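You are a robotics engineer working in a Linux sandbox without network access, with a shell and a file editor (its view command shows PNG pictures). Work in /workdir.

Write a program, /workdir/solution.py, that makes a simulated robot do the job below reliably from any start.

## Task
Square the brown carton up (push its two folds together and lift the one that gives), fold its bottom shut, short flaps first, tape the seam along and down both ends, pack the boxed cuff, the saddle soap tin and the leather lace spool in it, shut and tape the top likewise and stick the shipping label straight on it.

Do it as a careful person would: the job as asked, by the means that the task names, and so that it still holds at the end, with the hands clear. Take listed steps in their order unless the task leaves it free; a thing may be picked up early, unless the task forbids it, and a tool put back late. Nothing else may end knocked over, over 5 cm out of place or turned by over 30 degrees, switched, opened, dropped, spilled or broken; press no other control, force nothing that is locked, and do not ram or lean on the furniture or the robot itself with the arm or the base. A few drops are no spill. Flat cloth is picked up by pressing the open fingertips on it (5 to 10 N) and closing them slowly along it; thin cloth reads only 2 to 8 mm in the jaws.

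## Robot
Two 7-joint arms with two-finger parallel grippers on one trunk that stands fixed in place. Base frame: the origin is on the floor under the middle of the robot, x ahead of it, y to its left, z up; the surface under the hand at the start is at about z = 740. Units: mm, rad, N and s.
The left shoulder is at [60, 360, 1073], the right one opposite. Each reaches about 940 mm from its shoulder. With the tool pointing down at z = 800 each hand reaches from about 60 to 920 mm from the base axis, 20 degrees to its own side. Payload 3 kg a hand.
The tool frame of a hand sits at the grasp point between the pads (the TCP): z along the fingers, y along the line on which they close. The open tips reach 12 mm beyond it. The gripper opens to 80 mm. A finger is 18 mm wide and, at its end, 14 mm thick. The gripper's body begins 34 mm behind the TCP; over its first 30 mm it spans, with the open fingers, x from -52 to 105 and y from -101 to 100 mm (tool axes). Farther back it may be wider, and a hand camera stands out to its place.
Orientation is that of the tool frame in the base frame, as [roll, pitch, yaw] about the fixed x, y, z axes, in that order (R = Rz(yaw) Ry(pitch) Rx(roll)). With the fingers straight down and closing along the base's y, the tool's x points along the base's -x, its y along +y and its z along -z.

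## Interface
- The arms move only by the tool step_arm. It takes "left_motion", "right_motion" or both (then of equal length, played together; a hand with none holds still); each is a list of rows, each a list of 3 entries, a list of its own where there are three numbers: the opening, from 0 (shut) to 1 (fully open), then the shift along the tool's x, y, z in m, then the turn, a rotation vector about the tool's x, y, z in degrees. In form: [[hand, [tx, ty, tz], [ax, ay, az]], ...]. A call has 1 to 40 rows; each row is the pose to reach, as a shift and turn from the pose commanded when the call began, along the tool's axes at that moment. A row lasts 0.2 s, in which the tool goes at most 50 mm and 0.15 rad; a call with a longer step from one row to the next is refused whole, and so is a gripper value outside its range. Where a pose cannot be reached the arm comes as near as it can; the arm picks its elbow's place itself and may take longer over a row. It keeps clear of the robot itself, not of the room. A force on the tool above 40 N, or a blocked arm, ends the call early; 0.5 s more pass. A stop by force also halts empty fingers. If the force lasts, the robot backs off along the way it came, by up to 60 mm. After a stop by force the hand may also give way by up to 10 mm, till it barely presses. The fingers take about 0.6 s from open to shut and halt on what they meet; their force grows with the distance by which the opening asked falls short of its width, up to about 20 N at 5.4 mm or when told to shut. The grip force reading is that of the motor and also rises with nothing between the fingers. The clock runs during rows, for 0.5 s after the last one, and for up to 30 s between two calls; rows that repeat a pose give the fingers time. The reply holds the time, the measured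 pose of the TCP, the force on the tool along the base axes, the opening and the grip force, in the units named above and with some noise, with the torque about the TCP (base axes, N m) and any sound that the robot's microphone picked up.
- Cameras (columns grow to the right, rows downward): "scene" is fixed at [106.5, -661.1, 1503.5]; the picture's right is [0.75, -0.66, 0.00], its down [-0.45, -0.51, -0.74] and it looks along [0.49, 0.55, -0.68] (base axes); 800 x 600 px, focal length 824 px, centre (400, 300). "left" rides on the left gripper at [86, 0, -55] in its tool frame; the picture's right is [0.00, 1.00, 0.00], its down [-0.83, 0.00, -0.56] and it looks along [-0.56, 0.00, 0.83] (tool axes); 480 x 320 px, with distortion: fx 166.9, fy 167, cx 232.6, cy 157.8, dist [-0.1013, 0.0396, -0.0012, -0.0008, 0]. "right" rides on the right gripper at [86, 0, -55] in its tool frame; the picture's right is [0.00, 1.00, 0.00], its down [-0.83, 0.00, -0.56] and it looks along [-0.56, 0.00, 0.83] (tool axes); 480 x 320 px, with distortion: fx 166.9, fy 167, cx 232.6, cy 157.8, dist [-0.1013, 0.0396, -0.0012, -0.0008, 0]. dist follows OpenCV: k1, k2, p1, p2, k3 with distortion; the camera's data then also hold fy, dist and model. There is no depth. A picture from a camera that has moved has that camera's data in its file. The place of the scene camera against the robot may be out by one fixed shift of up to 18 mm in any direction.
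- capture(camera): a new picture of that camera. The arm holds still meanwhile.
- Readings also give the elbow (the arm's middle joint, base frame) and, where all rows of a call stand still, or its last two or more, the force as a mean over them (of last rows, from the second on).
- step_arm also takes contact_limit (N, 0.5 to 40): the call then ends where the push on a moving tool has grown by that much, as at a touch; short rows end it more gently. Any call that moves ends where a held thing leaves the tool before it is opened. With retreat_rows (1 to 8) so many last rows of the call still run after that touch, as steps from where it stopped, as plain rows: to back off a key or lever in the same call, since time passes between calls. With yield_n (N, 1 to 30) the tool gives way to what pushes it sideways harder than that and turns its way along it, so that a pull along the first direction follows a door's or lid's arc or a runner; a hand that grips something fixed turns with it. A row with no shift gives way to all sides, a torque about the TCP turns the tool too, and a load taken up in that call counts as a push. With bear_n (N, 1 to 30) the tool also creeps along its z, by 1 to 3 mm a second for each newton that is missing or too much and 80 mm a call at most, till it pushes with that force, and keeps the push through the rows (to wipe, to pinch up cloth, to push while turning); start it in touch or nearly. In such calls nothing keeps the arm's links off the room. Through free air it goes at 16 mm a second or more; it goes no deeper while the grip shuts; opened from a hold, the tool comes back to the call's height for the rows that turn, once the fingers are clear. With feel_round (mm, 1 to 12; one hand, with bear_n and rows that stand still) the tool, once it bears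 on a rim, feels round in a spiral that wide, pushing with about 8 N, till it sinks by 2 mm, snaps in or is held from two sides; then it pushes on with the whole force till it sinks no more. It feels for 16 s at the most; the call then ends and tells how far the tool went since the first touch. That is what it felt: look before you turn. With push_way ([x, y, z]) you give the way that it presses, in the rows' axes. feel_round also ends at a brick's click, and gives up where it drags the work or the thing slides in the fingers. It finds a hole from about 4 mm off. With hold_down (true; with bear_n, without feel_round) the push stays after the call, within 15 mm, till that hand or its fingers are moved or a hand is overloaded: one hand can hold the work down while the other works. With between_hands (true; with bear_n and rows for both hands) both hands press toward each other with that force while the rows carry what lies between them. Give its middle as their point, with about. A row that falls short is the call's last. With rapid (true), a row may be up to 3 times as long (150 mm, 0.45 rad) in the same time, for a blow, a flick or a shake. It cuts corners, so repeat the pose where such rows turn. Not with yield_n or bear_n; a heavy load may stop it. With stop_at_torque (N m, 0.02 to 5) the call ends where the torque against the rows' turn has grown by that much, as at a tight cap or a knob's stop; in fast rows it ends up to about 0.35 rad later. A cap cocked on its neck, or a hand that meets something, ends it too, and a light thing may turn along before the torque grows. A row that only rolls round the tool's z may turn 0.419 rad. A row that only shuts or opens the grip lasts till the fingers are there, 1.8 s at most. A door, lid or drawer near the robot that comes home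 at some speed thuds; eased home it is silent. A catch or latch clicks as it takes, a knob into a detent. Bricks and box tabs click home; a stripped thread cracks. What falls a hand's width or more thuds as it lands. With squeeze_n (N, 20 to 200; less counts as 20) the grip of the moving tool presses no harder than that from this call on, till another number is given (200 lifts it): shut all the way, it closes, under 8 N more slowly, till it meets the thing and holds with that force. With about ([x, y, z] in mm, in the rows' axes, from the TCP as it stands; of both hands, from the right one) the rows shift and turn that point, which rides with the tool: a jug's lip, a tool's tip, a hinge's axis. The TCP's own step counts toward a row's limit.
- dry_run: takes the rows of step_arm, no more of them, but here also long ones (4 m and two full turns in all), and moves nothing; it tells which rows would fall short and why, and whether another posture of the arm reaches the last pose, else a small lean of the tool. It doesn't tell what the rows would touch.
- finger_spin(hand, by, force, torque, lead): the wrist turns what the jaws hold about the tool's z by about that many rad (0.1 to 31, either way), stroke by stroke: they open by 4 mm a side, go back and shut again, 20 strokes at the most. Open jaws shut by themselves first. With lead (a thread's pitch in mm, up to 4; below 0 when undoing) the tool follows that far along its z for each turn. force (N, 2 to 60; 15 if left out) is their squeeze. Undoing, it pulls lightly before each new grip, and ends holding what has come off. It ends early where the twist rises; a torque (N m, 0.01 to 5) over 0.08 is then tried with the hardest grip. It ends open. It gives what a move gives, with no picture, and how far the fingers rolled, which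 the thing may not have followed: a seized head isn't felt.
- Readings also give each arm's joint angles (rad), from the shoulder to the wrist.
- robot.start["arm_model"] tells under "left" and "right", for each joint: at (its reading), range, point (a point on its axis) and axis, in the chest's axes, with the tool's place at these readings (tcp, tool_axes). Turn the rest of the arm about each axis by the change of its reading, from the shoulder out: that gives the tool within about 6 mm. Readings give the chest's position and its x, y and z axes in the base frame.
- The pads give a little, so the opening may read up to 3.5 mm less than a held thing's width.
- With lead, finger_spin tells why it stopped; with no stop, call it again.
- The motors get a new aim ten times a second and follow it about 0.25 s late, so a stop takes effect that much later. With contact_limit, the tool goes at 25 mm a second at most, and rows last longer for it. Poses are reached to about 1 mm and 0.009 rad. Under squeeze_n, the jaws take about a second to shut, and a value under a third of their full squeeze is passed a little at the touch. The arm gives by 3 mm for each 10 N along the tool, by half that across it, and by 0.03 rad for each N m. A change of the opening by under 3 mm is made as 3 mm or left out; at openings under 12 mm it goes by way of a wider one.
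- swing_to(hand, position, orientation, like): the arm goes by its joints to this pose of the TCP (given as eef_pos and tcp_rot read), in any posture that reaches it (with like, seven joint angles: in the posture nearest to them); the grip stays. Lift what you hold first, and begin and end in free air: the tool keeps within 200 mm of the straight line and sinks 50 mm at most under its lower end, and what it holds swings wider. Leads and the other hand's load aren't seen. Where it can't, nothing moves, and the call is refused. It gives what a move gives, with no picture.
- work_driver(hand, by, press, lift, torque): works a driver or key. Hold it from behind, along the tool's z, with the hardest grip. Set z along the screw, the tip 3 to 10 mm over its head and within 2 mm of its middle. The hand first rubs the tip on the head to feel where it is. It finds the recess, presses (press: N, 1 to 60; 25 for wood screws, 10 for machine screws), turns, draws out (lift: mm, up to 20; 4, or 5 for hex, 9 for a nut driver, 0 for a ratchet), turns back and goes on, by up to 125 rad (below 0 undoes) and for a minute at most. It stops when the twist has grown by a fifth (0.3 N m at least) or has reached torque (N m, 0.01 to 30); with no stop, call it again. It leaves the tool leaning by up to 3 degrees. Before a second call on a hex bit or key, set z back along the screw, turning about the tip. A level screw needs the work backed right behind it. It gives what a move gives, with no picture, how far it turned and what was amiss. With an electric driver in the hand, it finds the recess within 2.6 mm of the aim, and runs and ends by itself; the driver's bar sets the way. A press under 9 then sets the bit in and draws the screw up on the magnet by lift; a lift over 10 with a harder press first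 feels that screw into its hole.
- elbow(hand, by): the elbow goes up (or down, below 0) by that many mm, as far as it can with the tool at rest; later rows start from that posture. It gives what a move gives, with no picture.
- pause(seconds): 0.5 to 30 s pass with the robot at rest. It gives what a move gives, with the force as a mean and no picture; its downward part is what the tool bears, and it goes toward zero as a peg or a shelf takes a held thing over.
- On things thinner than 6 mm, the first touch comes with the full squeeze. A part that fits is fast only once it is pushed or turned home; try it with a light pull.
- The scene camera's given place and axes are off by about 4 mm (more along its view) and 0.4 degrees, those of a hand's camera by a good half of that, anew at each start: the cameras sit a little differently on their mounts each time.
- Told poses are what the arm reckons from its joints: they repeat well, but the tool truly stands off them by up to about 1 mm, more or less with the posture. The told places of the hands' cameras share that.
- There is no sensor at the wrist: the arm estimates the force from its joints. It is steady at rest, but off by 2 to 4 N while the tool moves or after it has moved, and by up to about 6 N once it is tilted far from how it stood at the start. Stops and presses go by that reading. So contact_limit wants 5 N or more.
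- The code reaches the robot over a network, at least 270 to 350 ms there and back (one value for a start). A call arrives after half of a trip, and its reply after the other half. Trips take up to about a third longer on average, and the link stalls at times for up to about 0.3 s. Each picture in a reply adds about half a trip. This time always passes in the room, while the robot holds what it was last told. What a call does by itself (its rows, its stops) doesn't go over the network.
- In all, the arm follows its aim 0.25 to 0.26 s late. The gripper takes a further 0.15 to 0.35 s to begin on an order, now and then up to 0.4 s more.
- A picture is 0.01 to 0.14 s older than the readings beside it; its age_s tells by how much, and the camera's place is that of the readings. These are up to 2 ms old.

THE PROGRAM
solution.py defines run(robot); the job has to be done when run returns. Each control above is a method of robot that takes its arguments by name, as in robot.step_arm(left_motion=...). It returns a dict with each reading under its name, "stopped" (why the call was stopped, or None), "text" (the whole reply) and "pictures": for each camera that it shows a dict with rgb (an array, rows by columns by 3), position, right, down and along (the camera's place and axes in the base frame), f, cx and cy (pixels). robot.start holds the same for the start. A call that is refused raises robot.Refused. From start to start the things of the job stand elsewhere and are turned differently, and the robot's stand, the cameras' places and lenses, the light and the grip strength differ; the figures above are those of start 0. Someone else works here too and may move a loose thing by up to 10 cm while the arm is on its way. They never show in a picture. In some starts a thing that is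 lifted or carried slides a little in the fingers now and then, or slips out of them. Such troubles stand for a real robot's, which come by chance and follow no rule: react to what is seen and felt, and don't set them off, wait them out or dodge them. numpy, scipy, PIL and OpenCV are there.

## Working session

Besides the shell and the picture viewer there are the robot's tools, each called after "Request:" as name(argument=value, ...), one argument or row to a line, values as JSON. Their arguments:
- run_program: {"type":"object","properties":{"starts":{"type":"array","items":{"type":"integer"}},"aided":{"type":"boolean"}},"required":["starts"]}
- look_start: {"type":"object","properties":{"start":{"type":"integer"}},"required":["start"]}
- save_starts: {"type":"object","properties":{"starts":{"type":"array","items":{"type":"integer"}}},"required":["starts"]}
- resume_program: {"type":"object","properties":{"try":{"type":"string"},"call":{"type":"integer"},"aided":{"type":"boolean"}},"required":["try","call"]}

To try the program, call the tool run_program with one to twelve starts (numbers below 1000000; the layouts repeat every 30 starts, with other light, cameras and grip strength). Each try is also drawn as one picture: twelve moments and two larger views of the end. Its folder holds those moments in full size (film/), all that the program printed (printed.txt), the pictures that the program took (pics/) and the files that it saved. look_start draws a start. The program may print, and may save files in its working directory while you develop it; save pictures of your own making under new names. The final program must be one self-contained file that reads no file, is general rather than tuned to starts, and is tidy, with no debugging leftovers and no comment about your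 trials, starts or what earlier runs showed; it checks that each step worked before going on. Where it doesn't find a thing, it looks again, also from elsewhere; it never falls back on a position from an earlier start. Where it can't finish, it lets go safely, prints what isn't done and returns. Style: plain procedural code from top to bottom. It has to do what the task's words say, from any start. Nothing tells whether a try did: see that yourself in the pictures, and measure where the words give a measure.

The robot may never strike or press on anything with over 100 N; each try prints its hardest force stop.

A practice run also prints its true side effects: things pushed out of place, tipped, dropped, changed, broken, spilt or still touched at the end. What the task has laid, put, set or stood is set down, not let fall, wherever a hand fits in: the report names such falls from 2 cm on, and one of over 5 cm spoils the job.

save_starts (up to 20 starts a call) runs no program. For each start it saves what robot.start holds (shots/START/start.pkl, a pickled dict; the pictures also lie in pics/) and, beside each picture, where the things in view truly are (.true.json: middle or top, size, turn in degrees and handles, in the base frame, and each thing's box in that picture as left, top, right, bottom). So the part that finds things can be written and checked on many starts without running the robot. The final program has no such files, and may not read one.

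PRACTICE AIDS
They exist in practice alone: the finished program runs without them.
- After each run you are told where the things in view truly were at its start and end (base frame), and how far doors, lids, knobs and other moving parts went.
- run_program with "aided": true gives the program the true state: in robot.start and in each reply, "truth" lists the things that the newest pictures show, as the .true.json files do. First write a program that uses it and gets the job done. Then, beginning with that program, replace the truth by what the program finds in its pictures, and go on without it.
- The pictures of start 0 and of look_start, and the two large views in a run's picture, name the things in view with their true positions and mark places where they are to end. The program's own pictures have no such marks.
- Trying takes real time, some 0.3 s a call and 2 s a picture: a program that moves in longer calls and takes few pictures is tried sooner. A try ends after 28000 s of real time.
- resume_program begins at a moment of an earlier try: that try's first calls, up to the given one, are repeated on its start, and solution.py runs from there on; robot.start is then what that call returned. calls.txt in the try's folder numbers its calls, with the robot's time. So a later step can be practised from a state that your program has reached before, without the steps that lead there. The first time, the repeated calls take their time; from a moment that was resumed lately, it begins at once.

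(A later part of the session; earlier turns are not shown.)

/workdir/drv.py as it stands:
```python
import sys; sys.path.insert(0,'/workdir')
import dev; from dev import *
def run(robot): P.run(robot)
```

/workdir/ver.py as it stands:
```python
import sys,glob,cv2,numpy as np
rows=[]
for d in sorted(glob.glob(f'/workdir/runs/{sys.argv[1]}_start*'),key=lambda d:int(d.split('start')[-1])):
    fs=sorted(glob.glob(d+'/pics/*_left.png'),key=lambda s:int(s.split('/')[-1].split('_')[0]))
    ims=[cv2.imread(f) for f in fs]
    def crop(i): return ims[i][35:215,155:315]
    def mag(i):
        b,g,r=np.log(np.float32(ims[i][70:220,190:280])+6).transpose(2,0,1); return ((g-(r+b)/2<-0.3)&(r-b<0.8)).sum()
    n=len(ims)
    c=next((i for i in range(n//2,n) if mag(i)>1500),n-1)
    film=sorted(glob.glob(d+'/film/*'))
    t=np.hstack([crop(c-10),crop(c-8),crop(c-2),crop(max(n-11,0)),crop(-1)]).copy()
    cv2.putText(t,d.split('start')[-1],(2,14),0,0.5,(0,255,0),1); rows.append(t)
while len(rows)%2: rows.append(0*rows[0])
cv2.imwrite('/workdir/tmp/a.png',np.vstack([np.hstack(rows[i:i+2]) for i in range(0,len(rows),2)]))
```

View /workdir/tmp/a.png

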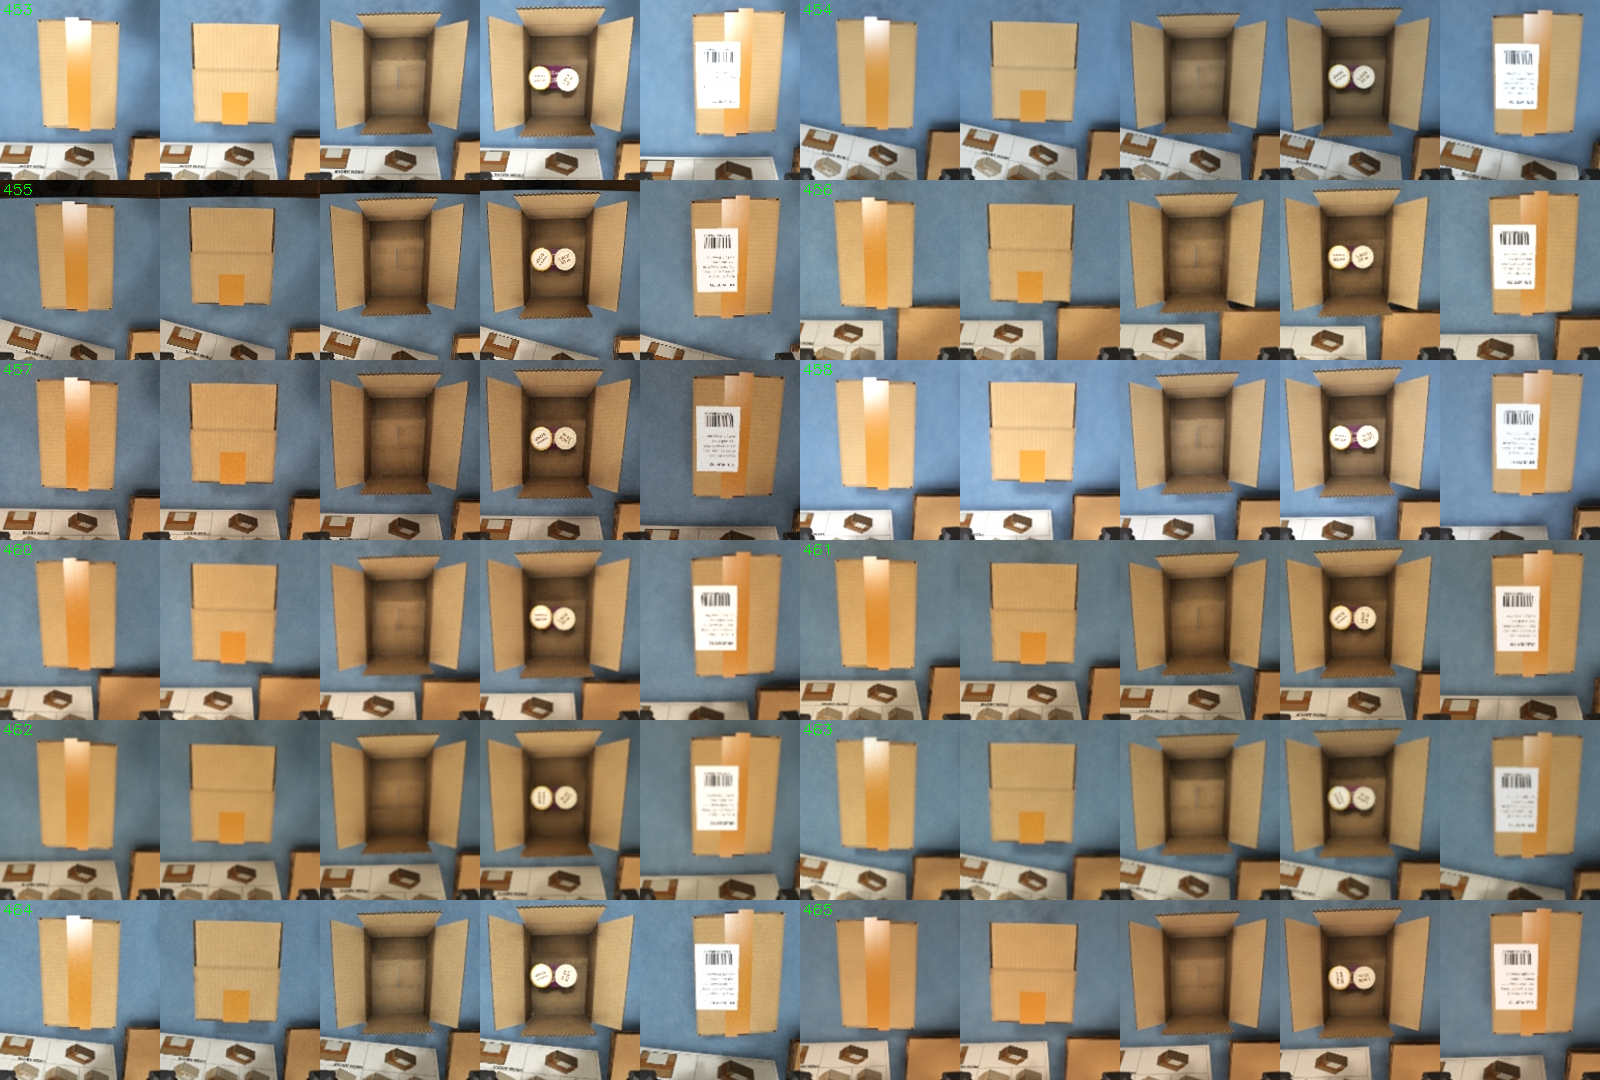

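```bash
cd /workdir; cat > slips.py <<'EOF'
import sys,glob
for d in sorted(glob.glob(f'/workdir/runs/{sys.argv[1]}_start*'),key=lambda d:int(d.split('start')[-1])):
    L=[l.split() for l in open(d+'/calls.txt') if l.split() and l.split()[0].isdigit()]
    print(d.split('start')[-1],[L[i][1] for i in range(1,len(L)) if L[i][3]=='pause' and float(L[i][1])-float(L[i-1][1])<4],end='; ')
EOF
python slips.py 128; echo; python slips.py 127; cp drv.py solution.py
```

```text
453 []; 454 []; 455 []; 456 []; 457 []; 458 []; 460 []; 461 []; 462 ['572.1']; 463 []; 464 []; 465 []; 
412 []; 413 []; 414 []; 415 []; 416 ['856.3', '968.4', '1223.8']; 417 []; 418 []; 419 []; 420 []; 421 []; 422 []; 429 []; 
```

Request:
run_program(
  starts=[466,467,468,469,470,471,472,473,474,475,476,477],
  aided=true,
)

```text
start 466: the program ran to its end; ended at 1406 s after 617 calls; force stops 0; side effects: none; picture: runs/129_start466/film.png
truly, at the start (base frame, mm): brown carton middle [461.0, 99.0, 742.0], turned -111.0 degrees; boxed cuff middle [511.0, 311.0, 758.0], turned 58.0 degrees; brown carton inside top [420.0, 115.0, 818.0], turned -111.0 degrees; saddle soap tin middle [292.0, 333.0, 753.0], turned -70.0 degrees; leather lace spool middle [425.0, 379.0, 758.0], turned -3.0 degrees; shipping label middle [510.0, -365.0, 815.0], turned -90.0 degrees; brown carton back wall middle [408.0, -41.0, 751.0], turned to 178.0 degrees (shut 90.0, open 0.0); brown carton back top flap middle [491.0, -73.0, 751.0], turned to 0.0 degrees (shut 90.0, open 0.0); brown carton back bottom flap middle [325.0, -9.0, 751.0], turned to 0.0 degrees (shut 90.0, open 0.0); brown carton left bottom flap middle [393.0, 157.0, 748.0], turned to 0.0 degrees (shut 90.0, open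 0.0); brown carton left wall middle [472.0, 127.0, 748.0], turned to 2.0 degrees (shut 90.0, open 0.0); card bundle middle [740.0, 425.0, 761.0], turned -90.0 degrees; brown carton left top flap middle [551.0, 97.0, 748.0], turned to 0.0 degrees (shut 90.0, open 0.0); brown carton front bottom flap middle [378.0, 131.0, 742.0], turned to 0.0 degrees (shut 90.0, open 0.0); brown carton front top flap middle [544.0, 67.0, 742.0], turned to 0.0 degrees (shut 90.0, open 0.0); red tape gun middle [340.0, -381.0, 769.0], turned 90.0 degrees
truly, at the end (base frame, mm): brown carton middle [474.0, -3.0, 792.0], turned 180.0 degrees; shipping label middle [474.0, 41.0, 845.0], turned -91.0 degrees; red tape gun middle [340.0, -376.0, 769.0], turned 89.0 degrees; label feeder middle [536.0, -365.0, 777.0], turned -90.0 degrees; brown carton back top flap middle [468.0, 112.0, 843.0], turned to 90.2 degrees (shut 90.0, open 0.0); brown carton back wall middle [469.0, 151.0, 792.0], turned to 92.5 degrees (shut 90.0, open 0.0); brown carton right top flap middle [402.0, 76.0, 837.0], turned to 93.1 degrees (shut 90.0, open 0.0); brown carton left top flap middle [540.0, 72.0, 839.0], turned to 90.0 degrees (shut 90.0, open 0.0); brown carton right wall middle [364.0, 75.0, 792.0], turned to 87.5 degrees (shut 90.0, open 0.0); brown carton front top flap middle [474.0, 35.0, 843.0], turned to 90.3 degrees (shut 90.0, open 0.0)
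truly, parts that move: brown carton back wall turns from 90 (shut) to 0 (open) degrees: 178 at the start, 45 to 178 on the way, 92.5 at the end; brown carton back top flap turns from 90 (shut) to 0 (open) degrees: 0 at the start, -67.3 to 90.4 on the way, 90.2 at the end; brown carton back bottom flap turns from 90 (shut) to 0 (open) degrees: 0 at the start, -0.5 to 90.4 on the way, 90 at the end; brown carton left bottom flap turns from 90 (shut) to 0 (open) degrees: 0 at the start, 0 to 153.4 on the way, 90 at the end; brown carton left wall turns from 90 (shut) to 0 (open) degrees: 2 at the start, 2 to 135 on the way, 87.5 at the end; brown carton left top flap turns from 90 (shut) to 0 (open) degrees: 0 at the start, -0.7 to 147.2 on the way, 90 at the end; brown carton front bottom flap turns from 90 (shut) to 0 (open) degrees: 0 at the start, 0 to 90.4 on the way, 90 at the end; brown carton front top flap turns from 90 (shut) to 0 (open) degrees: 0 at the start, -66.8 to 90.4 on the way, 90.3 at the end
The carton is packed, taped and labelled.

start 467: the program ran to its end; ended at 1449 s after 633 calls; force stops 0; side effects: none; picture: runs/129_start467/film.png
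truly, at the start (base frame, mm): brown carton middle [433.0, 187.0, 742.0], turned -69.0 degrees; boxed cuff middle [402.0, 429.0, 758.0], turned 146.0 degrees; brown carton inside top [392.0, 171.0, 818.0], turned -69.0 degrees; saddle soap tin middle [581.0, 230.0, 753.0], turned -96.0 degrees; leather lace spool middle [534.0, 462.0, 758.0], turned -5.0 degrees; shipping label middle [499.0, -350.0, 815.0], turned -59.0 degrees; brown carton left top flap middle [502.0, 245.0, 748.0], turned to 0.0 degrees (shut 90.0, open 0.0); brown carton left wall middle [423.0, 215.0, 748.0], turned to 2.0 degrees (shut 90.0, open 0.0); brown carton front top flap middle [517.0, 218.0, 742.0], turned to 0.0 degrees (shut 90.0, open 0.0); brown carton back bottom flap middle [403.0, 15.0, 751.0], turned to 0.0 degrees (shut 90.0, open 0.0); brown carton left bottom flap middle [343.0, 185.0, 748.0], turned to 0.0 degrees (shut 90.0, open 0.0); brown carton back wall middle [486.0, 46.0, 751.0], turned to 178.0 degrees (shut 90.0, open 0.0); brown carton front bottom flap middle [350.0, 155.0, 742.0], turned to 0.0 degrees (shut 90.0, open 0.0); brown carton back top flap middle [569.0, 78.0, 751.0], turned to 0.0 degrees (shut 90.0, open 0.0); red tape gun middle [299.0, -264.0, 769.0], turned 91.0 degrees; card bundle middle [740.0, 475.0, 761.0], turned -90.0 degrees
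truly, at the end (base frame, mm): brown carton middle [457.0, 36.0, 792.0], turned -179.0 degrees; shipping label middle [456.0, 76.0, 845.0], turned -90.0 degrees; brown carton back top flap middle [449.0, 151.0, 843.0], turned to 90.2 degrees (shut 90.0, open 0.0); label feeder middle [521.0, -337.0, 777.0], turned -59.0 degrees; brown carton back wall middle [448.0, 189.0, 792.0], turned to 92.4 degrees (shut 90.0, open 0.0); brown carton right top flap middle [384.0, 113.0, 839.0], turned to 90.9 degrees (shut 90.0, open 0.0); red tape gun middle [299.0, -259.0, 769.0], turned 89.0 degrees; brown carton left top flap middle [522.0, 113.0, 839.0], turned to 90.0 degrees (shut 90.0, open 0.0); brown carton front top flap middle [457.0, 74.0, 843.0], turned to 90.3 degrees (shut 90.0, open 0.0); brown carton right wall middle [346.0, 111.0, 792.0], turned to 87.6 degrees (shut 90.0, open 0.0); brown carton left wall middle [560.0, 115.0, 792.0], turned to 87.6 degrees (shut 90.0, open 0.0)
truly, parts that move: brown carton left top flap turns from 90 (shut) to 0 (open) degrees: 0 at the start, 0 to 148.5 on the way, 90 at the end; brown carton left wall turns from 90 (shut) to 0 (open) degrees: 2 at the start, 2 to 135 on the way, 87.6 at the end; brown carton front top flap turns from 90 (shut) to 0 (open) degrees: 0 at the start, -67.1 to 90.4 on the way, 90.3 at the end; brown carton back bottom flap turns from 90 (shut) to 0 (open) degrees: 0 at the start, -0.1 to 90.4 on the way, 90 at the end; brown carton left bottom flap turns from 90 (shut) to 0 (open) degrees: 0 at the start, 0 to 151.1 on the way, 89.7 at the end; brown carton back wall turns from 90 (shut) to 0 (open) degrees: 178 at the start, 45 to 178 on the way, 92.4 at the end; brown carton front bottom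 flap turns from 90 (shut) to 0 (open) degrees: 0 at the start, 0 to 90.4 on the way, 90 at the end; brown carton back top flap turns from 90 (shut) to 0 (open) degrees: 0 at the start, -66.8 to 90.3 on the way, 90.2 at the end
The carton is packed, taped and labelled.

start 468: the program ran to its end; ended at 1467 s after 632 calls; force stops 0; side effects: none; picture: runs/129_start468/film.png
truly, at the start (base frame, mm): brown carton middle [492.0, 12.0, 742.0], turned -75.0 degrees; boxed cuff middle [311.0, 75.0, 758.0], turned 62.0 degrees; brown carton inside top [449.0, 1.0, 818.0], turned -75.0 degrees; saddle soap tin middle [502.0, 289.0, 753.0], turned 30.0 degrees; leather lace spool middle [575.0, 187.0, 758.0], turned -156.0 degrees; shipping label middle [536.0, -466.0, 815.0], turned -100.0 degrees; brown carton back wall middle [531.0, -133.0, 751.0], turned to 178.0 degrees (shut 90.0, open 0.0); brown carton back bottom flap middle [445.0, -156.0, 751.0], turned to 0.0 degrees (shut 90.0, open 0.0); brown carton back top flap middle [617.0, -110.0, 751.0], turned to 0.0 degrees (shut 90.0, open 0.0); card bundle middle [790.0, 375.0, 761.0], turned -90.0 degrees; label feeder middle [561.0, -471.0, 777.0], turned -100.0 degrees; brown carton left top flap middle [566.0, 63.0, 748.0], turned to 0.0 degrees (shut 90.0, open 0.0); red tape gun middle [375.0, -460.0, 769.0], turned 86.0 degrees; carton leaflet middle [816.0, -84.0, 873.0], turned -93.0 degrees; brown carton front top flap middle [578.0, 35.0, 742.0], turned to 0.0 degrees (shut 90.0, open 0.0); brown carton front bottom flap middle [406.0, -11.0, 742.0], turned to 0.0 degrees (shut 90.0, open 0.0)
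truly, at the end (base frame, mm): brown carton middle [496.0, -2.0, 792.0], turned 179.0 degrees; shipping label middle [494.0, 40.0, 845.0], turned -90.0 degrees; red tape gun middle [376.0, -457.0, 769.0], turned 85.0 degrees; label feeder middle [561.0, -471.0, 777.0], turned -100.0 degrees; brown carton back top flap middle [491.0, 114.0, 843.0], turned to 90.3 degrees (shut 90.0, open 0.0); brown carton back wall middle [491.0, 152.0, 792.0], turned to 92.5 degrees (shut 90.0, open 0.0); brown carton right top flap middle [425.0, 77.0, 836.0], turned to 94.8 degrees (shut 90.0, open 0.0); brown carton right wall middle [387.0, 76.0, 792.0], turned to 87.5 degrees (shut 90.0, open 0.0); brown carton left top flap middle [562.0, 73.0, 839.0], turned to 90.7 degrees (shut 90.0, open 0.0); brown carton front top flap middle [496.0, 36.0, 843.0], turned to 90.3 degrees (shut 90.0, open 0.0)
truly, parts that move: brown carton back wall turns from 90 (shut) to 0 (open) degrees: 178 at the start, 45 to 178 on the way, 92.5 at the end; brown carton back bottom flap turns from 90 (shut) to 0 (open) degrees: 0 at the start, -0.2 to 90.4 on the way, 90 at the end; brown carton back top flap turns from 90 (shut) to 0 (open) degrees: 0 at the start, -67.7 to 90.4 on the way, 90.3 at the end; brown carton left top flap turns from 90 (shut) to 0 (open) degrees: 0 at the start, -0.3 to 149.5 on the way, 90.7 at the end; brown carton front top flap turns from 90 (shut) to 0 (open) degrees: 0 at the start, -66.3 to 90.4 on the way, 90.3 at the end; brown carton front bottom flap turns from 90 (shut) to 0 (open) degrees: 0 at the start, 0 to 90.4 on the way, 90 at the end; brown carton left wall turns from 90 (shut) to 0 (open) degrees: 2 at the start, 2 to 135 on the way, 87.5 at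 the end; brown carton left bottom flap turns from 90 (shut) to 0 (open) degrees: 0 at the start, 0 to 154 on the way, 90.3 at the end
[512] !! ['carry_gun:1291', 'take_gun:1325'] stopped in row 3 (right hand): the held thing left the tool; the commanded pose is now the []
[1028] !! ['rise:259', 'find_box:723'] None ['d as far as the arm can: row 4 (row 4: the arm is stretched; short by 24.0 mm and 0.0 rad)']
The carton is packed, taped and labelled.

start 469: the program ran to its end; ended at 1508 s after 667 calls; force stops 0; side effects: none; picture: runs/129_start469/film.png
truly, at the start (base frame, mm): brown carton middle [456.0, 58.0, 742.0], turned -90.0 degrees; boxed cuff middle [283.0, 268.0, 758.0], turned 1.0 degrees; brown carton inside top [411.0, 58.0, 818.0], turned -90.0 degrees; saddle soap tin middle [267.0, 171.0, 753.0], turned 80.0 degrees; leather lace spool middle [379.0, 319.0, 758.0], turned -48.0 degrees; shipping label middle [499.0, -390.0, 815.0], turned -71.0 degrees; carton leaflet middle [715.0, -77.0, 873.0], turned -90.0 degrees; brown carton back top flap middle [544.0, -92.0, 751.0], turned to 0.0 degrees (shut 90.0, open 0.0); brown carton back wall middle [455.0, -92.0, 751.0], turned to 178.0 degrees (shut 90.0, open 0.0); label feeder middle [524.0, -381.0, 777.0], turned -71.0 degrees; brown carton back bottom flap middle [367.0, -92.0, 751.0], turned to 0.0 degrees (shut 90.0, open 0.0); brown carton front top flap middle [545.0, 58.0, 742.0], turned to 0.0 degrees (shut 90.0, open 0.0); red tape gun middle [342.0, -359.0, 769.0], turned 88.0 degrees; brown carton left top flap middle [541.0, 88.0, 748.0], turned to 0.0 degrees (shut 90.0, open 0.0); brown carton left wall middle [456.0, 88.0, 748.0], turned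 to 2.0 degrees (shut 90.0, open 0.0); brown carton front bottom flap middle [367.0, 58.0, 742.0], turned to 0.0 degrees (shut 90.0, open 0.0)
truly, at the end (base frame, mm): brown carton middle [437.0, -5.0, 792.0], turned 179.0 degrees; shipping label middle [435.0, 36.0, 845.0], turned -91.0 degrees; red tape gun middle [340.0, -357.0, 769.0], turned 85.0 degrees; label feeder middle [524.0, -381.0, 777.0], turned -71.0 degrees; brown carton back top flap middle [432.0, 110.0, 843.0], turned to 90.2 degrees (shut 90.0, open 0.0); brown carton back wall middle [433.0, 148.0, 792.0], turned to 92.5 degrees (shut 90.0, open 0.0); brown carton right top flap middle [366.0, 74.0, 838.0], turned to 91.8 degrees (shut 90.0, open 0.0); brown carton left top flap middle [504.0, 69.0, 838.0], turned to 92.3 degrees (shut 90.0, open 0.0); brown carton front top flap middle [437.0, 33.0, 843.0], turned to 90.3 degrees (shut 90.0, open 0.0); brown carton right wall middle [328.0, 73.0, 792.0], turned to 87.5 degrees (shut 90.0, open 0.0)
truly, parts that move: brown carton back top flap turns from 90 (shut) to 0 (open) degrees: 0 at the start, -67.5 to 90.4 on the way, 90.2 at the end; brown carton back wall turns from 90 (shut) to 0 (open) degrees: 178 at the start, 45 to 178 on the way, 92.5 at the end; brown carton back bottom flap turns from 90 (shut) to 0 (open) degrees: 0 at the start, -0.1 to 90.4 on the way, 90 at the end; brown carton front top flap turns from 90 (shut) to 0 (open) degrees: 0 at the start, -65.6 to 90.4 on the way, 90.3 at the end; brown carton left top flap turns from 90 (shut) to 0 (open) degrees: 0 at the start, -1.5 to 152.3 on the way, 92.3 at the end; brown carton left wall turns from 90 (shut) to 0 (open) degrees: 2 at the start, 2 to 135 on the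 way, 87.5 at the end; brown carton front bottom flap turns from 90 (shut) to 0 (open) degrees: 0 at the start, 0 to 90.4 on the way, 90 at the end; brown carton left bottom flap turns from 90 (shut) to 0 (open) degrees: 0 at the start, 0 to 151.7 on the way, 89.7 at the end
The carton is packed, taped and labelled.

start 470: the program ran to its end; ended at 1386 s after 615 calls; force stops 0; side effects: none; picture: runs/129_start470/film.png
truly, at the start (base frame, mm): brown carton middle [421.0, 139.0, 742.0], turned -91.0 degrees; boxed cuff middle [342.0, 428.0, 758.0], turned 31.0 degrees; brown carton inside top [377.0, 140.0, 818.0], turned -91.0 degrees; saddle soap tin middle [400.0, 315.0, 753.0], turned 53.0 degrees; leather lace spool middle [571.0, 292.0, 758.0], turned 176.0 degrees; shipping label middle [547.0, -240.0, 815.0], turned -86.0 degrees; carton leaflet middle [791.0, 25.0, 873.0], turned -93.0 degrees; brown carton back top flap middle [507.0, -12.0, 751.0], turned to 0.0 degrees (shut 90.0, open 0.0); brown carton front top flap middle [510.0, 137.0, 742.0], turned to 0.0 degrees (shut 90.0, open 0.0); brown carton left top flap middle [507.0, 168.0, 748.0], turned to 0.0 degrees (shut 90.0, open 0.0); brown carton back wall middle [418.0, -11.0, 751.0], turned to 178.0 degrees (shut 90.0, open 0.0); brown carton left wall middle [422.0, 169.0, 748.0], turned to 2.0 degrees (shut 90.0, open 0.0); label feeder middle [573.0, -239.0, 777.0], turned -86.0 degrees; brown carton back bottom flap middle [330.0, -9.0, 751.0], turned to 0.0 degrees (shut 90.0, open 0.0); card bundle middle [790.0, 475.0, 761.0], turned -90.0 degrees; brown carton front bottom flap middle [332.0, 141.0, 742.0], turned to 0.0 degrees (shut 90.0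, open 0.0)
truly, at the end (base frame, mm): brown carton middle [494.0, 102.0, 792.0], turned 179.0 degrees; shipping label middle [492.0, 146.0, 845.0], turned -91.0 degrees; brown carton back top flap middle [489.0, 217.0, 843.0], turned to 90.1 degrees (shut 90.0, open 0.0); brown carton right top flap middle [423.0, 181.0, 837.0], turned to 92.7 degrees (shut 90.0, open 0.0); red tape gun middle [413.0, -382.0, 769.0], turned 87.0 degrees; brown carton back wall middle [489.0, 255.0, 792.0], turned to 92.5 degrees (shut 90.0, open 0.0); brown carton front top flap middle [494.0, 140.0, 843.0], turned to 90.3 degrees (shut 90.0, open 0.0); brown carton right wall middle [385.0, 180.0, 792.0], turned to 87.5 degrees (shut 90.0, open 0.0); brown carton left top flap middle [560.0, 176.0, 839.0], turned to 90.0 degrees (shut 90.0, open 0.0); label feeder middle [573.0, -239.0, 777.0], turned -86.0 degrees; brown carton left wall middle [598.0, 177.0, 792.0], turned to 87.5 degrees (shut 90.0, open 0.0)
truly, parts that move: brown carton back top flap turns from 90 (shut) to 0 (open) degrees: 0 at the start, -66.7 to 90.3 on the way, 90.1 at the end; brown carton front top flap turns from 90 (shut) to 0 (open) degrees: 0 at the start, -66.9 to 90.4 on the way, 90.3 at the end; brown carton left top flap turns from 90 (shut) to 0 (open) degrees: 0 at the start, -0.8 to 147.1 on the way, 90 at the end; brown carton back wall turns from 90 (shut) to 0 (open) degrees: 178 at the start, 45 to 178 on the way, 92.5 at the end; brown carton left wall turns from 90 (shut) to 0 (open) degrees: 2 at the start, 2 to 135 on the way, 87.5 at the end; brown carton back bottom flap turns from 90 (shut) to 0 (open) degrees: 0 at the start, 0 to 90.4 on the way, 90 at the end; brown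 carton front bottom flap turns from 90 (shut) to 0 (open) degrees: 0 at the start, 0 to 90.4 on the way, 90 at the end; brown carton left bottom flap turns from 90 (shut) to 0 (open) degrees: 0 at the start, 0 to 152.5 on the way, 89.7 at the end
The carton is packed, taped and labelled.

start 471: the program ran to its end; ended at 1475 s after 641 calls; force stops 0; side effects: none; picture: runs/129_start471/film.png
truly, at the start (base frame, mm): boxed cuff middle [391.0, 283.0, 758.0], turned -90.0 degrees; brown carton inside top [514.0, 176.0, 818.0], turned -136.0 degrees; saddle soap tin middle [500.0, 396.0, 753.0], turned 49.0 degrees; leather lace spool middle [600.0, 338.0, 758.0], turned -174.0 degrees; shipping label middle [636.0, -308.0, 815.0], turned -75.0 degrees; brown carton back top flap middle [498.0, -24.0, 751.0], turned to 0.0 degrees (shut 90.0, open 0.0); label feeder middle [662.0, -302.0, 777.0], turned -75.0 degrees; brown carton left bottom flap middle [509.0, 226.0, 748.0], turned to 0.0 degrees (shut 90.0, open 0.0); brown carton front bottom flap middle [484.0, 208.0, 742.0], turned to 0.0 degrees (shut 90.0, open 0.0); brown carton front top flap middle [606.0, 79.0, 742.0], turned to 0.0 degrees (shut 90.0, open 0.0); carton leaflet middle [838.0, 17.0, 873.0], turned -101.0 degrees; brown carton back wall middle [437.0, 41.0, 751.0], turned to 178.0 degrees (shut 90.0, open 0.0); brown carton left top flap middle [626.0, 103.0, 748.0], turned to 0.0 degrees (shut 90.0, open 0.0); brown carton left wall middle [567.0, 165.0, 748.0], turned to 2.0 degrees (shut 90.0, open 0.0); red tape gun middle [455.0, -368.0, 769.0], turned 71.0 degrees; brown carton back bottom flap middle [375.0, 105.0, 751.0], turned to 0.0 degrees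 (shut 90.0, open 0.0)
truly, at the end (base frame, mm): brown carton middle [496.0, 38.0, 792.0], turned 179.0 degrees; shipping label middle [496.0, 82.0, 845.0], turned -90.0 degrees; red tape gun middle [458.0, -371.0, 769.0], turned 71.0 degrees; brown carton back top flap middle [491.0, 153.0, 843.0], turned to 90.2 degrees (shut 90.0, open 0.0); brown carton back wall middle [492.0, 192.0, 792.0], turned to 92.5 degrees (shut 90.0, open 0.0); brown carton right top flap middle [425.0, 117.0, 838.0], turned to 92.2 degrees (shut 90.0, open 0.0); brown carton right wall middle [387.0, 116.0, 792.0], turned to 87.5 degrees (shut 90.0, open 0.0); brown carton left top flap middle [563.0, 113.0, 839.0], turned to 90.1 degrees (shut 90.0, open 0.0); brown carton front top flap middle [497.0, 76.0, 843.0], turned to 90.3 degrees (shut 90.0, open 0.0); label feeder middle [661.0, -302.0, 777.0], turned -75.0 degrees
truly, parts that move: brown carton back top flap turns from 90 (shut) to 0 (open) degrees: 0 at the start, -67.4 to 90.4 on the way, 90.2 at the end; brown carton left bottom flap turns from 90 (shut) to 0 (open) degrees: 0 at the start, 0 to 151.9 on the way, 89.7 at the end; brown carton front bottom flap turns from 90 (shut) to 0 (open) degrees: 0 at the start, 0 to 90.4 on the way, 90 at the end; brown carton front top flap turns from 90 (shut) to 0 (open) degrees: 0 at the start, -67 to 90.4 on the way, 90.3 at the end; brown carton back wall turns from 90 (shut) to 0 (open) degrees: 178 at the start, 45 to 178 on the way, 92.5 at the end; brown carton left top flap turns from 90 (shut) to 0 (open) degrees: 0 at the start, 0 to 148.5 on the way, 90.1 at the end; brown carton left wall turns from 90 (shut) to 0 (open) degrees: 2 at the start, 2 to 135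 on the way, 87.5 at the end; brown carton back bottom flap turns from 90 (shut) to 0 (open) degrees: 0 at the start, -0.1 to 90.4 on the way, 90 at the end
The carton is packed, taped and labelled.

start 472: the program ran to its end; ended at 1434 s after 621 calls; force stops 0; side effects: none; picture: runs/129_start472/film.png
truly, at the start (base frame, mm): brown carton middle [400.0, 95.0, 742.0], turned -90.0 degrees; boxed cuff middle [451.0, 274.0, 758.0], turned 107.0 degrees; brown carton inside top [355.0, 95.0, 818.0], turned -90.0 degrees; saddle soap tin middle [407.0, 420.0, 753.0], turned -47.0 degrees; leather lace spool middle [608.0, 149.0, 758.0], turned -167.0 degrees; shipping label middle [510.0, -365.0, 815.0], turned -90.0 degrees; carton leaflet middle [769.0, -15.0, 873.0], turned -90.0 degrees; brown carton back top flap middle [489.0, -55.0, 751.0], turned to 0.0 degrees (shut 90.0, open 0.0); label feeder middle [536.0, -365.0, 777.0], turned -90.0 degrees; brown carton left wall middle [400.0, 125.0, 748.0], turned to 2.0 degrees (shut 90.0, open 0.0); brown carton left top flap middle [485.0, 125.0, 748.0], turned to 0.0 degrees (shut 90.0, open 0.0); taped parcel middle [770.0, -440.0, 800.0], turned -87.0 degrees; brown carton left bottom flap middle [315.0, 125.0, 748.0], turned to 0.0 degrees (shut 90.0, open 0.0); brown carton back wall middle [400.0, -55.0, 751.0], turned to 178.0 degrees (shut 90.0, open 0.0); brown carton front top flap middle [489.0, 95.0, 742.0], turned to 0.0 degrees (shut 90.0, open 0.0); card bundle middle [740.0, 425.0, 761.0], turned -90.0 degrees
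truly, at the end (base frame, mm): brown carton middle [474.0, -5.0, 792.0], turned 180.0 degrees; shipping label middle [473.0, 39.0, 845.0], turned -90.0 degrees; red tape gun middle [345.0, -375.0, 769.0], turned 90.0 degrees; label feeder middle [536.0, -365.0, 777.0], turned -90.0 degrees; brown carton back top flap middle [469.0, 111.0, 843.0], turned to 90.3 degrees (shut 90.0, open 0.0); brown carton back wall middle [469.0, 149.0, 792.0], turned to 92.5 degrees (shut 90.0, open 0.0); brown carton right top flap middle [403.0, 74.0, 836.0], turned to 94.2 degrees (shut 90.0, open 0.0); brown carton left top flap middle [540.0, 70.0, 839.0], turned to 90.0 degrees (shut 90.0, open 0.0); brown carton right wall middle [365.0, 73.0, 792.0], turned to 87.5 degrees (shut 90.0, open 0.0); brown carton front top flap middle [474.0, 34.0, 843.0], turned to 90.3 degrees (shut 90.0, open 0.0)
truly, parts that move: brown carton back top flap turns from 90 (shut) to 0 (open) degrees: 0 at the start, -67.1 to 90.4 on the way, 90.3 at the end; brown carton left wall turns from 90 (shut) to 0 (open) degrees: 2 at the start, 2 to 135 on the way, 87.5 at the end; brown carton left top flap turns from 90 (shut) to 0 (open) degrees: 0 at the start, -0.4 to 148.2 on the way, 90 at the end; brown carton left bottom flap turns from 90 (shut) to 0 (open) degrees: 0 at the start, 0 to 151.2 on the way, 89.7 at the end; brown carton back wall turns from 90 (shut) to 0 (open) degrees: 178 at the start, 45 to 178 on the way, 92.5 at the end; brown carton front top flap turns from 90 (shut) to 0 (open) degrees: 0 at the start, -65.5 to 90.4 on the way, 90.3 at the end; brown carton back bottom flap turns from 90 (shut) to 0 (open) degrees: 0 at the start, -0.1 to 90.3 on the way, 90 at the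 end; brown carton front bottom flap turns from 90 (shut) to 0 (open) degrees: 0 at the start, 0 to 90.4 on the way, 90 at the end
The carton is packed, taped and labelled.

start 473: the program ran to its end; ended at 1445 s after 645 calls; force stops 0; side effects: none; picture: runs/129_start473/film.png
truly, at the start (base frame, mm): brown carton middle [442.0, 138.0, 742.0], turned -85.0 degrees; boxed cuff middle [390.0, 311.0, 758.0], turned 36.0 degrees; brown carton inside top [397.0, 134.0, 818.0], turned -85.0 degrees; saddle soap tin middle [502.0, 407.0, 753.0], turned -148.0 degrees; leather lace spool middle [630.0, 117.0, 758.0], turned -30.0 degrees; shipping label middle [572.0, -224.0, 815.0], turned -108.0 degrees; brown carton back top flap middle [543.0, -5.0, 751.0], turned to 0.0 degrees (shut 90.0, open 0.0); brown carton back wall middle [454.0, -12.0, 751.0], turned to 178.0 degrees (shut 90.0, open 0.0); brown carton back bottom flap middle [366.0, -19.0, 751.0], turned to 0.0 degrees (shut 90.0, open 0.0); label feeder middle [597.0, -232.0, 777.0], turned -108.0 degrees; brown carton front top flap middle [530.0, 145.0, 742.0], turned to 0.0 degrees (shut 90.0, open 0.0); brown carton left top flap middle [524.0, 175.0, 748.0], turned to 0.0 degrees (shut 90.0, open 0.0); brown carton left wall middle [439.0, 168.0, 748.0], turned to 2.0 degrees (shut 90.0, open 0.0); carton leaflet middle [809.0, 52.0, 873.0], turned -93.0 degrees; brown carton front bottom flap middle [353.0, 130.0, 742.0], turned to 0.0 degrees (shut 90.0, open 0.0); brown carton left bottom flap middle [355.0, 161.0, 748.0], turned to 0.0 degrees (shut 90.0, open 0.0)
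truly, at the end (base frame, mm): brown carton middle [494.0, 121.0, 792.0], turned 178.0 degrees; shipping label middle [494.0, 168.0, 845.0], turned -90.0 degrees; brown carton back top flap middle [492.0, 237.0, 843.0], turned to 90.2 degrees (shut 90.0, open 0.0); brown carton right top flap middle [425.0, 202.0, 837.0], turned to 92.7 degrees (shut 90.0, open 0.0); brown carton back wall middle [493.0, 275.0, 792.0], turned to 92.5 degrees (shut 90.0, open 0.0); brown carton front top flap middle [496.0, 160.0, 843.0], turned to 90.3 degrees (shut 90.0, open 0.0); brown carton right wall middle [387.0, 202.0, 792.0], turned to 87.5 degrees (shut 90.0, open 0.0); red tape gun middle [342.0, -288.0, 769.0], turned 94.0 degrees; brown carton left top flap middle [562.0, 195.0, 839.0], turned to 90.0 degrees (shut 90.0, open 0.0); label feeder middle [597.0, -232.0, 777.0], turned -108.0 degrees; brown carton left wall middle [601.0, 195.0, 792.0], turned to 87.5 degrees (shut 90.0, open 0.0)
truly, parts that move: brown carton back top flap turns from 90 (shut) to 0 (open) degrees: 0 at the start, -67.9 to 90.3 on the way, 90.2 at the end; brown carton back wall turns from 90 (shut) to 0 (open) degrees: 178 at the start, 45 to 178 on the way, 92.5 at the end; brown carton back bottom flap turns from 90 (shut) to 0 (open) degrees: 0 at the start, -0.2 to 90.4 on the way, 90 at the end; brown carton front top flap turns from 90 (shut) to 0 (open) degrees: 0 at the start, -66.7 to 90.4 on the way, 90.3 at the end; brown carton left top flap turns from 90 (shut) to 0 (open) degrees: 0 at the start, -0.4 to 146.7 on the way, 90 at the end; brown carton left wall turns from 90 (shut) to 0 (open) degrees: 2 at the start, 2 to 135 on the way, 87.5 at the end; brown carton front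 bottom flap turns from 90 (shut) to 0 (open) degrees: 0 at the start, 0 to 90.4 on the way, 90 at the end; brown carton left bottom flap turns from 90 (shut) to 0 (open) degrees: 0 at the start, 0 to 153.6 on the way, 90.2 at the end
The carton is packed, taped and labelled.

start 474: the program ran to its end; ended at 1428 s after 620 calls; force stops 0; side effects: none; picture: runs/129_start474/film.png
truly, at the start (base frame, mm): brown carton middle [379.0, 151.0, 742.0], turned -94.0 degrees; boxed cuff middle [379.0, 401.0, 758.0], turned 140.0 degrees; brown carton inside top [334.0, 154.0, 818.0], turned -94.0 degrees; saddle soap tin middle [271.0, 411.0, 753.0], turned 38.0 degrees; leather lace spool middle [602.0, 151.0, 758.0], turned 126.0 degrees; shipping label middle [510.0, -365.0, 815.0], turned -90.0 degrees; carton leaflet middle [769.0, -15.0, 873.0], turned -90.0 degrees; brown carton back top flap middle [458.0, -4.0, 751.0], turned to 0.0 degrees (shut 90.0, open 0.0); brown carton front top flap middle [468.0, 145.0, 742.0], turned to 0.0 degrees (shut 90.0, open 0.0); brown carton back wall middle [369.0, 2.0, 751.0], turned to 178.0 degrees (shut 90.0, open 0.0); brown carton left top flap middle [466.0, 176.0, 748.0], turned to 0.0 degrees (shut 90.0, open 0.0); card bundle middle [740.0, 425.0, 761.0], turned -90.0 degrees; brown carton left wall middle [381.0, 181.0, 748.0], turned to 2.0 degrees (shut 90.0, open 0.0); label feeder middle [536.0, -365.0, 777.0], turned -90.0 degrees
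truly, at the end (base frame, mm): brown carton middle [470.0, -7.0, 792.0], turned 179.0 degrees; shipping label middle [468.0, 35.0, 845.0], turned -91.0 degrees; red tape gun middle [339.0, -377.0, 769.0], turned 88.0 degrees; label feeder middle [535.0, -365.0, 777.0], turned -90.0 degrees; brown carton back top flap middle [465.0, 109.0, 843.0], turned to 90.3 degrees (shut 90.0, open 0.0); brown carton back wall middle [465.0, 147.0, 792.0], turned to 92.5 degrees (shut 90.0, open 0.0); brown carton right top flap middle [399.0, 72.0, 836.0], turned to 94.3 degrees (shut 90.0, open 0.0); brown carton left top flap middle [536.0, 68.0, 838.0], turned to 91.4 degrees (shut 90.0, open 0.0); brown carton right wall middle [361.0, 71.0, 792.0], turned to 87.5 degrees (shut 90.0, open 0.0); brown carton front top flap middle [471.0, 31.0, 843.0], turned to 90.3 degrees (shut 90.0, open 0.0)
truly, parts that move: brown carton back top flap turns from 90 (shut) to 0 (open) degrees: 0 at the start, -68 to 90.4 on the way, 90.3 at the end; brown carton front top flap turns from 90 (shut) to 0 (open) degrees: 0 at the start, -66.8 to 90.4 on the way, 90.3 at the end; brown carton back wall turns from 90 (shut) to 0 (open) degrees: 178 at the start, 45 to 178 on the way, 92.5 at the end; brown carton left top flap turns from 90 (shut) to 0 (open) degrees: 0 at the start, -1.5 to 150.7 on the way, 91.4 at the end; brown carton left wall turns from 90 (shut) to 0 (open) degrees: 2 at the start, 2 to 135 on the way, 87.5 at the end; brown carton left bottom flap turns from 90 (shut) to 0 (open) degrees: 0 at the start, 0 to 152.4 on the way, 89.7 at the end; brown carton front bottom flap turns from 90 (shut) to 0 (open) degrees: 0 at the start, 0 to 90.4 on the way, 90 at the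 end; brown carton back bottom flap turns from 90 (shut) to 0 (open) degrees: 0 at the start, 0 to 90.4 on the way, 90 at the end
The carton is packed, taped and labelled.

start 475: the program ran to its end; ended at 1470 s after 635 calls; force stops 0; side effects: none; picture: runs/129_start475/film.png
truly, at the start (base frame, mm): brown carton middle [400.0, 45.0, 742.0], turned -90.0 degrees; boxed cuff middle [346.0, 348.0, 758.0], turned 39.0 degrees; brown carton inside top [355.0, 45.0, 818.0], turned -90.0 degrees; saddle soap tin middle [521.0, 188.0, 753.0], turned 113.0 degrees; leather lace spool middle [426.0, 239.0, 758.0], turned 138.0 degrees; shipping label middle [510.0, -415.0, 815.0], turned -90.0 degrees; brown carton back top flap middle [489.0, -105.0, 751.0], turned to 0.0 degrees (shut 90.0, open 0.0); brown carton back wall middle [400.0, -105.0, 751.0], turned to 178.0 degrees (shut 90.0, open 0.0); brown carton right top flap middle [485.0, -135.0, 744.0], turned to -0.0 degrees (shut 90.0, open 0.0); brown carton right wall middle [400.0, -135.0, 744.0], turned to 2.0 degrees (shut 90.0, open 0.0); brown carton front top flap middle [489.0, 45.0, 742.0], turned to 0.0 degrees (shut 90.0, open 0.0); brown carton left top flap middle [485.0, 75.0, 748.0], turned to 0.0 degrees (shut 90.0, open 0.0); brown carton left wall middle [400.0, 75.0, 748.0], turned to 2.0 degrees (shut 90.0, open 0.0); brown carton back bottom flap middle [311.0, -105.0, 751.0], turned to 0.0 degrees (shut 90.0, open 0.0); brown carton right bottom flap middle [315.0, -135.0, 744.0], turned to -0.0 degrees (shut 90.0, open 0.0); carton leaflet middle [769.0, -65.0, 873.0], turned -90.0 degrees
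truly, at the end (base frame, mm): brown carton middle [479.0, -5.0, 792.0], turned 179.0 degrees; shipping label middle [480.0, 41.0, 845.0], turned -90.0 degrees; red tape gun middle [337.0, -434.0, 769.0], turned 88.0 degrees; label feeder middle [536.0, -415.0, 777.0], turned -90.0 degrees; brown carton back top flap middle [474.0, 110.0, 843.0], turned to 90.2 degrees (shut 90.0, open 0.0); brown carton back wall middle [475.0, 148.0, 792.0], turned to 92.5 degrees (shut 90.0, open 0.0); brown carton right top flap middle [408.0, 74.0, 837.0], turned to 93.7 degrees (shut 90.0, open 0.0); brown carton left top flap middle [546.0, 69.0, 838.0], turned to 91.0 degrees (shut 90.0, open 0.0); brown carton right wall middle [370.0, 73.0, 792.0], turned to 87.5 degrees (shut 90.0, open 0.0); brown carton front top flap middle [479.0, 33.0, 843.0], turned to 90.3 degrees (shut 90.0, open 0.0)
truly, parts that move: brown carton back top flap turns from 90 (shut) to 0 (open) degrees: 0 at the start, -67 to 90.4 on the way, 90.2 at the end; brown carton back wall turns from 90 (shut) to 0 (open) degrees: 178 at the start, 45 to 178 on the way, 92.5 at the end; brown carton right top flap turns from 90 (shut) to 0 (open) degrees: -0 at the start, -1.5 to 154.7 on the way, 93.7 at the end; brown carton right wall turns from 90 (shut) to 0 (open) degrees: 2 at the start, 2 to 135 on the way, 87.5 at the end; brown carton front top flap turns from 90 (shut) to 0 (open) degrees: 0 at the start, -66.3 to 90.4 on the way, 90.3 at the end; brown carton left top flap turns from 90 (shut) to 0 (open) degrees: 0 at the start, -1.1 to 150.2 on the way, 91 at the end; brown carton left wall turns from 90 (shut) to 0 (open) degrees: 2 at the start, 2 to 135 on the way, 87.5 at the end;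 brown carton back bottom flap turns from 90 (shut) to 0 (open) degrees: 0 at the start, -0.4 to 90.3 on the way, 90 at the end
The carton is packed, taped and labelled.

start 476: the program ran to its end; ended at 1387 s after 615 calls; force stops 0; side effects: none; picture: runs/129_start476/film.png
truly, at the start (base frame, mm): brown carton middle [500.0, 95.0, 742.0], turned -90.0 degrees; boxed cuff middle [588.0, 428.0, 758.0], turned -116.0 degrees; brown carton inside top [455.0, 95.0, 818.0], turned -90.0 degrees; saddle soap tin middle [660.0, 239.0, 753.0], turned -30.0 degrees; leather lace spool middle [465.0, 386.0, 758.0], turned 152.0 degrees; shipping label middle [610.0, -365.0, 815.0], turned -90.0 degrees; brown carton left wall middle [500.0, 125.0, 748.0], turned to 2.0 degrees (shut 90.0, open 0.0); brown carton back top flap middle [589.0, -55.0, 751.0], turned to 0.0 degrees (shut 90.0, open 0.0); brown carton left bottom flap middle [415.0, 125.0, 748.0], turned to 0.0 degrees (shut 90.0, open 0.0); brown carton back wall middle [500.0, -55.0, 751.0], turned to 178.0 degrees (shut 90.0, open 0.0); brown carton left top flap middle [585.0, 125.0, 748.0], turned to 0.0 degrees (shut 90.0, open 0.0); brown carton front bottom flap middle [411.0, 95.0, 742.0], turned to 0.0 degrees (shut 90.0, open 0.0); brown carton front top flap middle [589.0, 95.0, 742.0], turned to 0.0 degrees (shut 90.0, open 0.0); brown carton back bottom flap middle [411.0, -55.0, 751.0], turned to 0.0 degrees (shut 90.0, open 0.0); carton leaflet middle [869.0, -15.0, 873.0], turned -90.0 degrees; label feeder middle [636.0, -365.0, 777.0], turned -90.0 degrees
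truly, at the end (base frame, mm): brown carton middle [497.0, -6.0, 792.0], turned -179.0 degrees; shipping label middle [497.0, 35.0, 845.0], turned -90.0 degrees; red tape gun middle [434.0, -383.0, 769.0], turned 89.0 degrees; brown carton back top flap middle [489.0, 110.0, 843.0], turned to 90.2 degrees (shut 90.0, open 0.0); brown carton back wall middle [488.0, 148.0, 792.0], turned to 92.5 degrees (shut 90.0, open 0.0); label feeder middle [636.0, -365.0, 777.0], turned -90.0 degrees; brown carton right top flap middle [424.0, 71.0, 838.0], turned to 91.5 degrees (shut 90.0, open 0.0); brown carton left top flap middle [561.0, 71.0, 838.0], turned to 91.3 degrees (shut 90.0, open 0.0); brown carton right wall middle [386.0, 69.0, 792.0], turned to 87.5 degrees (shut 90.0, open 0.0); brown carton front top flap middle [496.0, 32.0, 843.0], turned to 90.3 degrees (shut 90.0, open 0.0)
truly, parts that move: brown carton left wall turns from 90 (shut) to 0 (open) degrees: 2 at the start, 2 to 135 on the way, 87.5 at the end; brown carton back top flap turns from 90 (shut) to 0 (open) degrees: 0 at the start, -67 to 90.4 on the way, 90.2 at the end; brown carton left bottom flap turns from 90 (shut) to 0 (open) degrees: 0 at the start, 0 to 151.7 on the way, 89.7 at the end; brown carton back wall turns from 90 (shut) to 0 (open) degrees: 178 at the start, 45 to 178 on the way, 92.5 at the end; brown carton left top flap turns from 90 (shut) to 0 (open) degrees: 0 at the start, -1.5 to 150.6 on the way, 91.3 at the end; brown carton front bottom flap turns from 90 (shut) to 0 (open) degrees: 0 at the start, 0 to 90.4 on the way, 90 at the end; brown carton front top flap turns from 90 (shut) to 0 (open) degrees: 0 at the start, -66.6 to 90.4 on the way, 90.3 at the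 end; brown carton back bottom flap turns from 90 (shut) to 0 (open) degrees: 0 at the start, -0.2 to 90.4 on the way, 90 at the end
[963] !! ['rise:259', 'find_box:723'] None ['d as far as the arm can: row 4 (row 4: the arm is stretched; short by 18.0 mm and 0.0 rad)']
The carton is packed, taped and labelled.

start 477: the program ran to its end; ended at 1421 s after 630 calls; force stops 0; side effects: none; picture: runs/129_start477/film.png
truly, at the start (base frame, mm): brown carton middle [400.0, 45.0, 742.0], turned -90.0 degrees; boxed cuff middle [412.0, 352.0, 758.0], turned 87.0 degrees; brown carton inside top [355.0, 45.0, 818.0], turned -90.0 degrees; saddle soap tin middle [568.0, 170.0, 753.0], turned 15.0 degrees; leather lace spool middle [342.0, 216.0, 758.0], turned -81.0 degrees; shipping label middle [510.0, -415.0, 815.0], turned -90.0 degrees; carton leaflet middle [769.0, -65.0, 873.0], turned -90.0 degrees; brown carton back top flap middle [489.0, -105.0, 751.0], turned to 0.0 degrees (shut 90.0, open 0.0); brown carton right top flap middle [485.0, -135.0, 744.0], turned to -0.0 degrees (shut 90.0, open 0.0); brown carton left wall middle [400.0, 75.0, 748.0], turned to 2.0 degrees (shut 90.0, open 0.0); brown carton left top flap middle [485.0, 75.0, 748.0], turned to 0.0 degrees (shut 90.0, open 0.0); brown carton left bottom flap middle [315.0, 75.0, 748.0], turned to 0.0 degrees (shut 90.0, open 0.0); brown carton back wall middle [400.0, -105.0, 751.0], turned to 178.0 degrees (shut 90.0, open 0.0); brown carton front top flap middle [489.0, 45.0, 742.0], turned to 0.0 degrees (shut 90.0, open 0.0); brown carton right wall middle [400.0, -135.0, 744.0], turned to 2.0 degrees (shut 90.0, open 0.0); brown carton front bottom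 flap middle [311.0, 45.0, 742.0], turned to 0.0 degrees (shut 90.0, open 0.0)
truly, at the end (base frame, mm): brown carton middle [473.0, -6.0, 792.0], turned 180.0 degrees; shipping label middle [472.0, 36.0, 845.0], turned -91.0 degrees; red tape gun middle [337.0, -434.0, 769.0], turned 87.0 degrees; label feeder middle [536.0, -415.0, 777.0], turned -90.0 degrees; brown carton back top flap middle [468.0, 110.0, 843.0], turned to 90.2 degrees (shut 90.0, open 0.0); brown carton back wall middle [468.0, 148.0, 792.0], turned to 92.5 degrees (shut 90.0, open 0.0); brown carton right top flap middle [402.0, 73.0, 838.0], turned to 91.9 degrees (shut 90.0, open 0.0); brown carton left top flap middle [539.0, 69.0, 838.0], turned to 91.3 degrees (shut 90.0, open 0.0); brown carton right wall middle [364.0, 72.0, 792.0], turned to 87.5 degrees (shut 90.0, open 0.0); brown carton front top flap middle [473.0, 33.0, 843.0], turned to 90.3 degrees (shut 90.0, open 0.0)
truly, parts that move: brown carton back top flap turns from 90 (shut) to 0 (open) degrees: 0 at the start, -67 to 90.4 on the way, 90.2 at the end; brown carton right top flap turns from 90 (shut) to 0 (open) degrees: -0 at the start, -0.1 to 151.7 on the way, 91.9 at the end; brown carton left wall turns from 90 (shut) to 0 (open) degrees: 2 at the start, 2 to 135 on the way, 87.5 at the end; brown carton left top flap turns from 90 (shut) to 0 (open) degrees: 0 at the start, -0.7 to 150.7 on the way, 91.3 at the end; brown carton left bottom flap turns from 90 (shut) to 0 (open) degrees: 0 at the start, 0 to 151.4 on the way, 89.7 at the end; brown carton back wall turns from 90 (shut) to 0 (open) degrees: 178 at the start, 45 to 178 on the way, 92.5 at the end; brown carton front top flap turns from 90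 (shut) to 0 (open) degrees: 0 at the start, -66.7 to 90.4 on the way, 90.3 at the end; brown carton right wall turns from 90 (shut) to 0 (open) degrees: 2 at the start, 2 to 135 on the way, 87.5 at the end
The carton is packed, taped and labelled.
```

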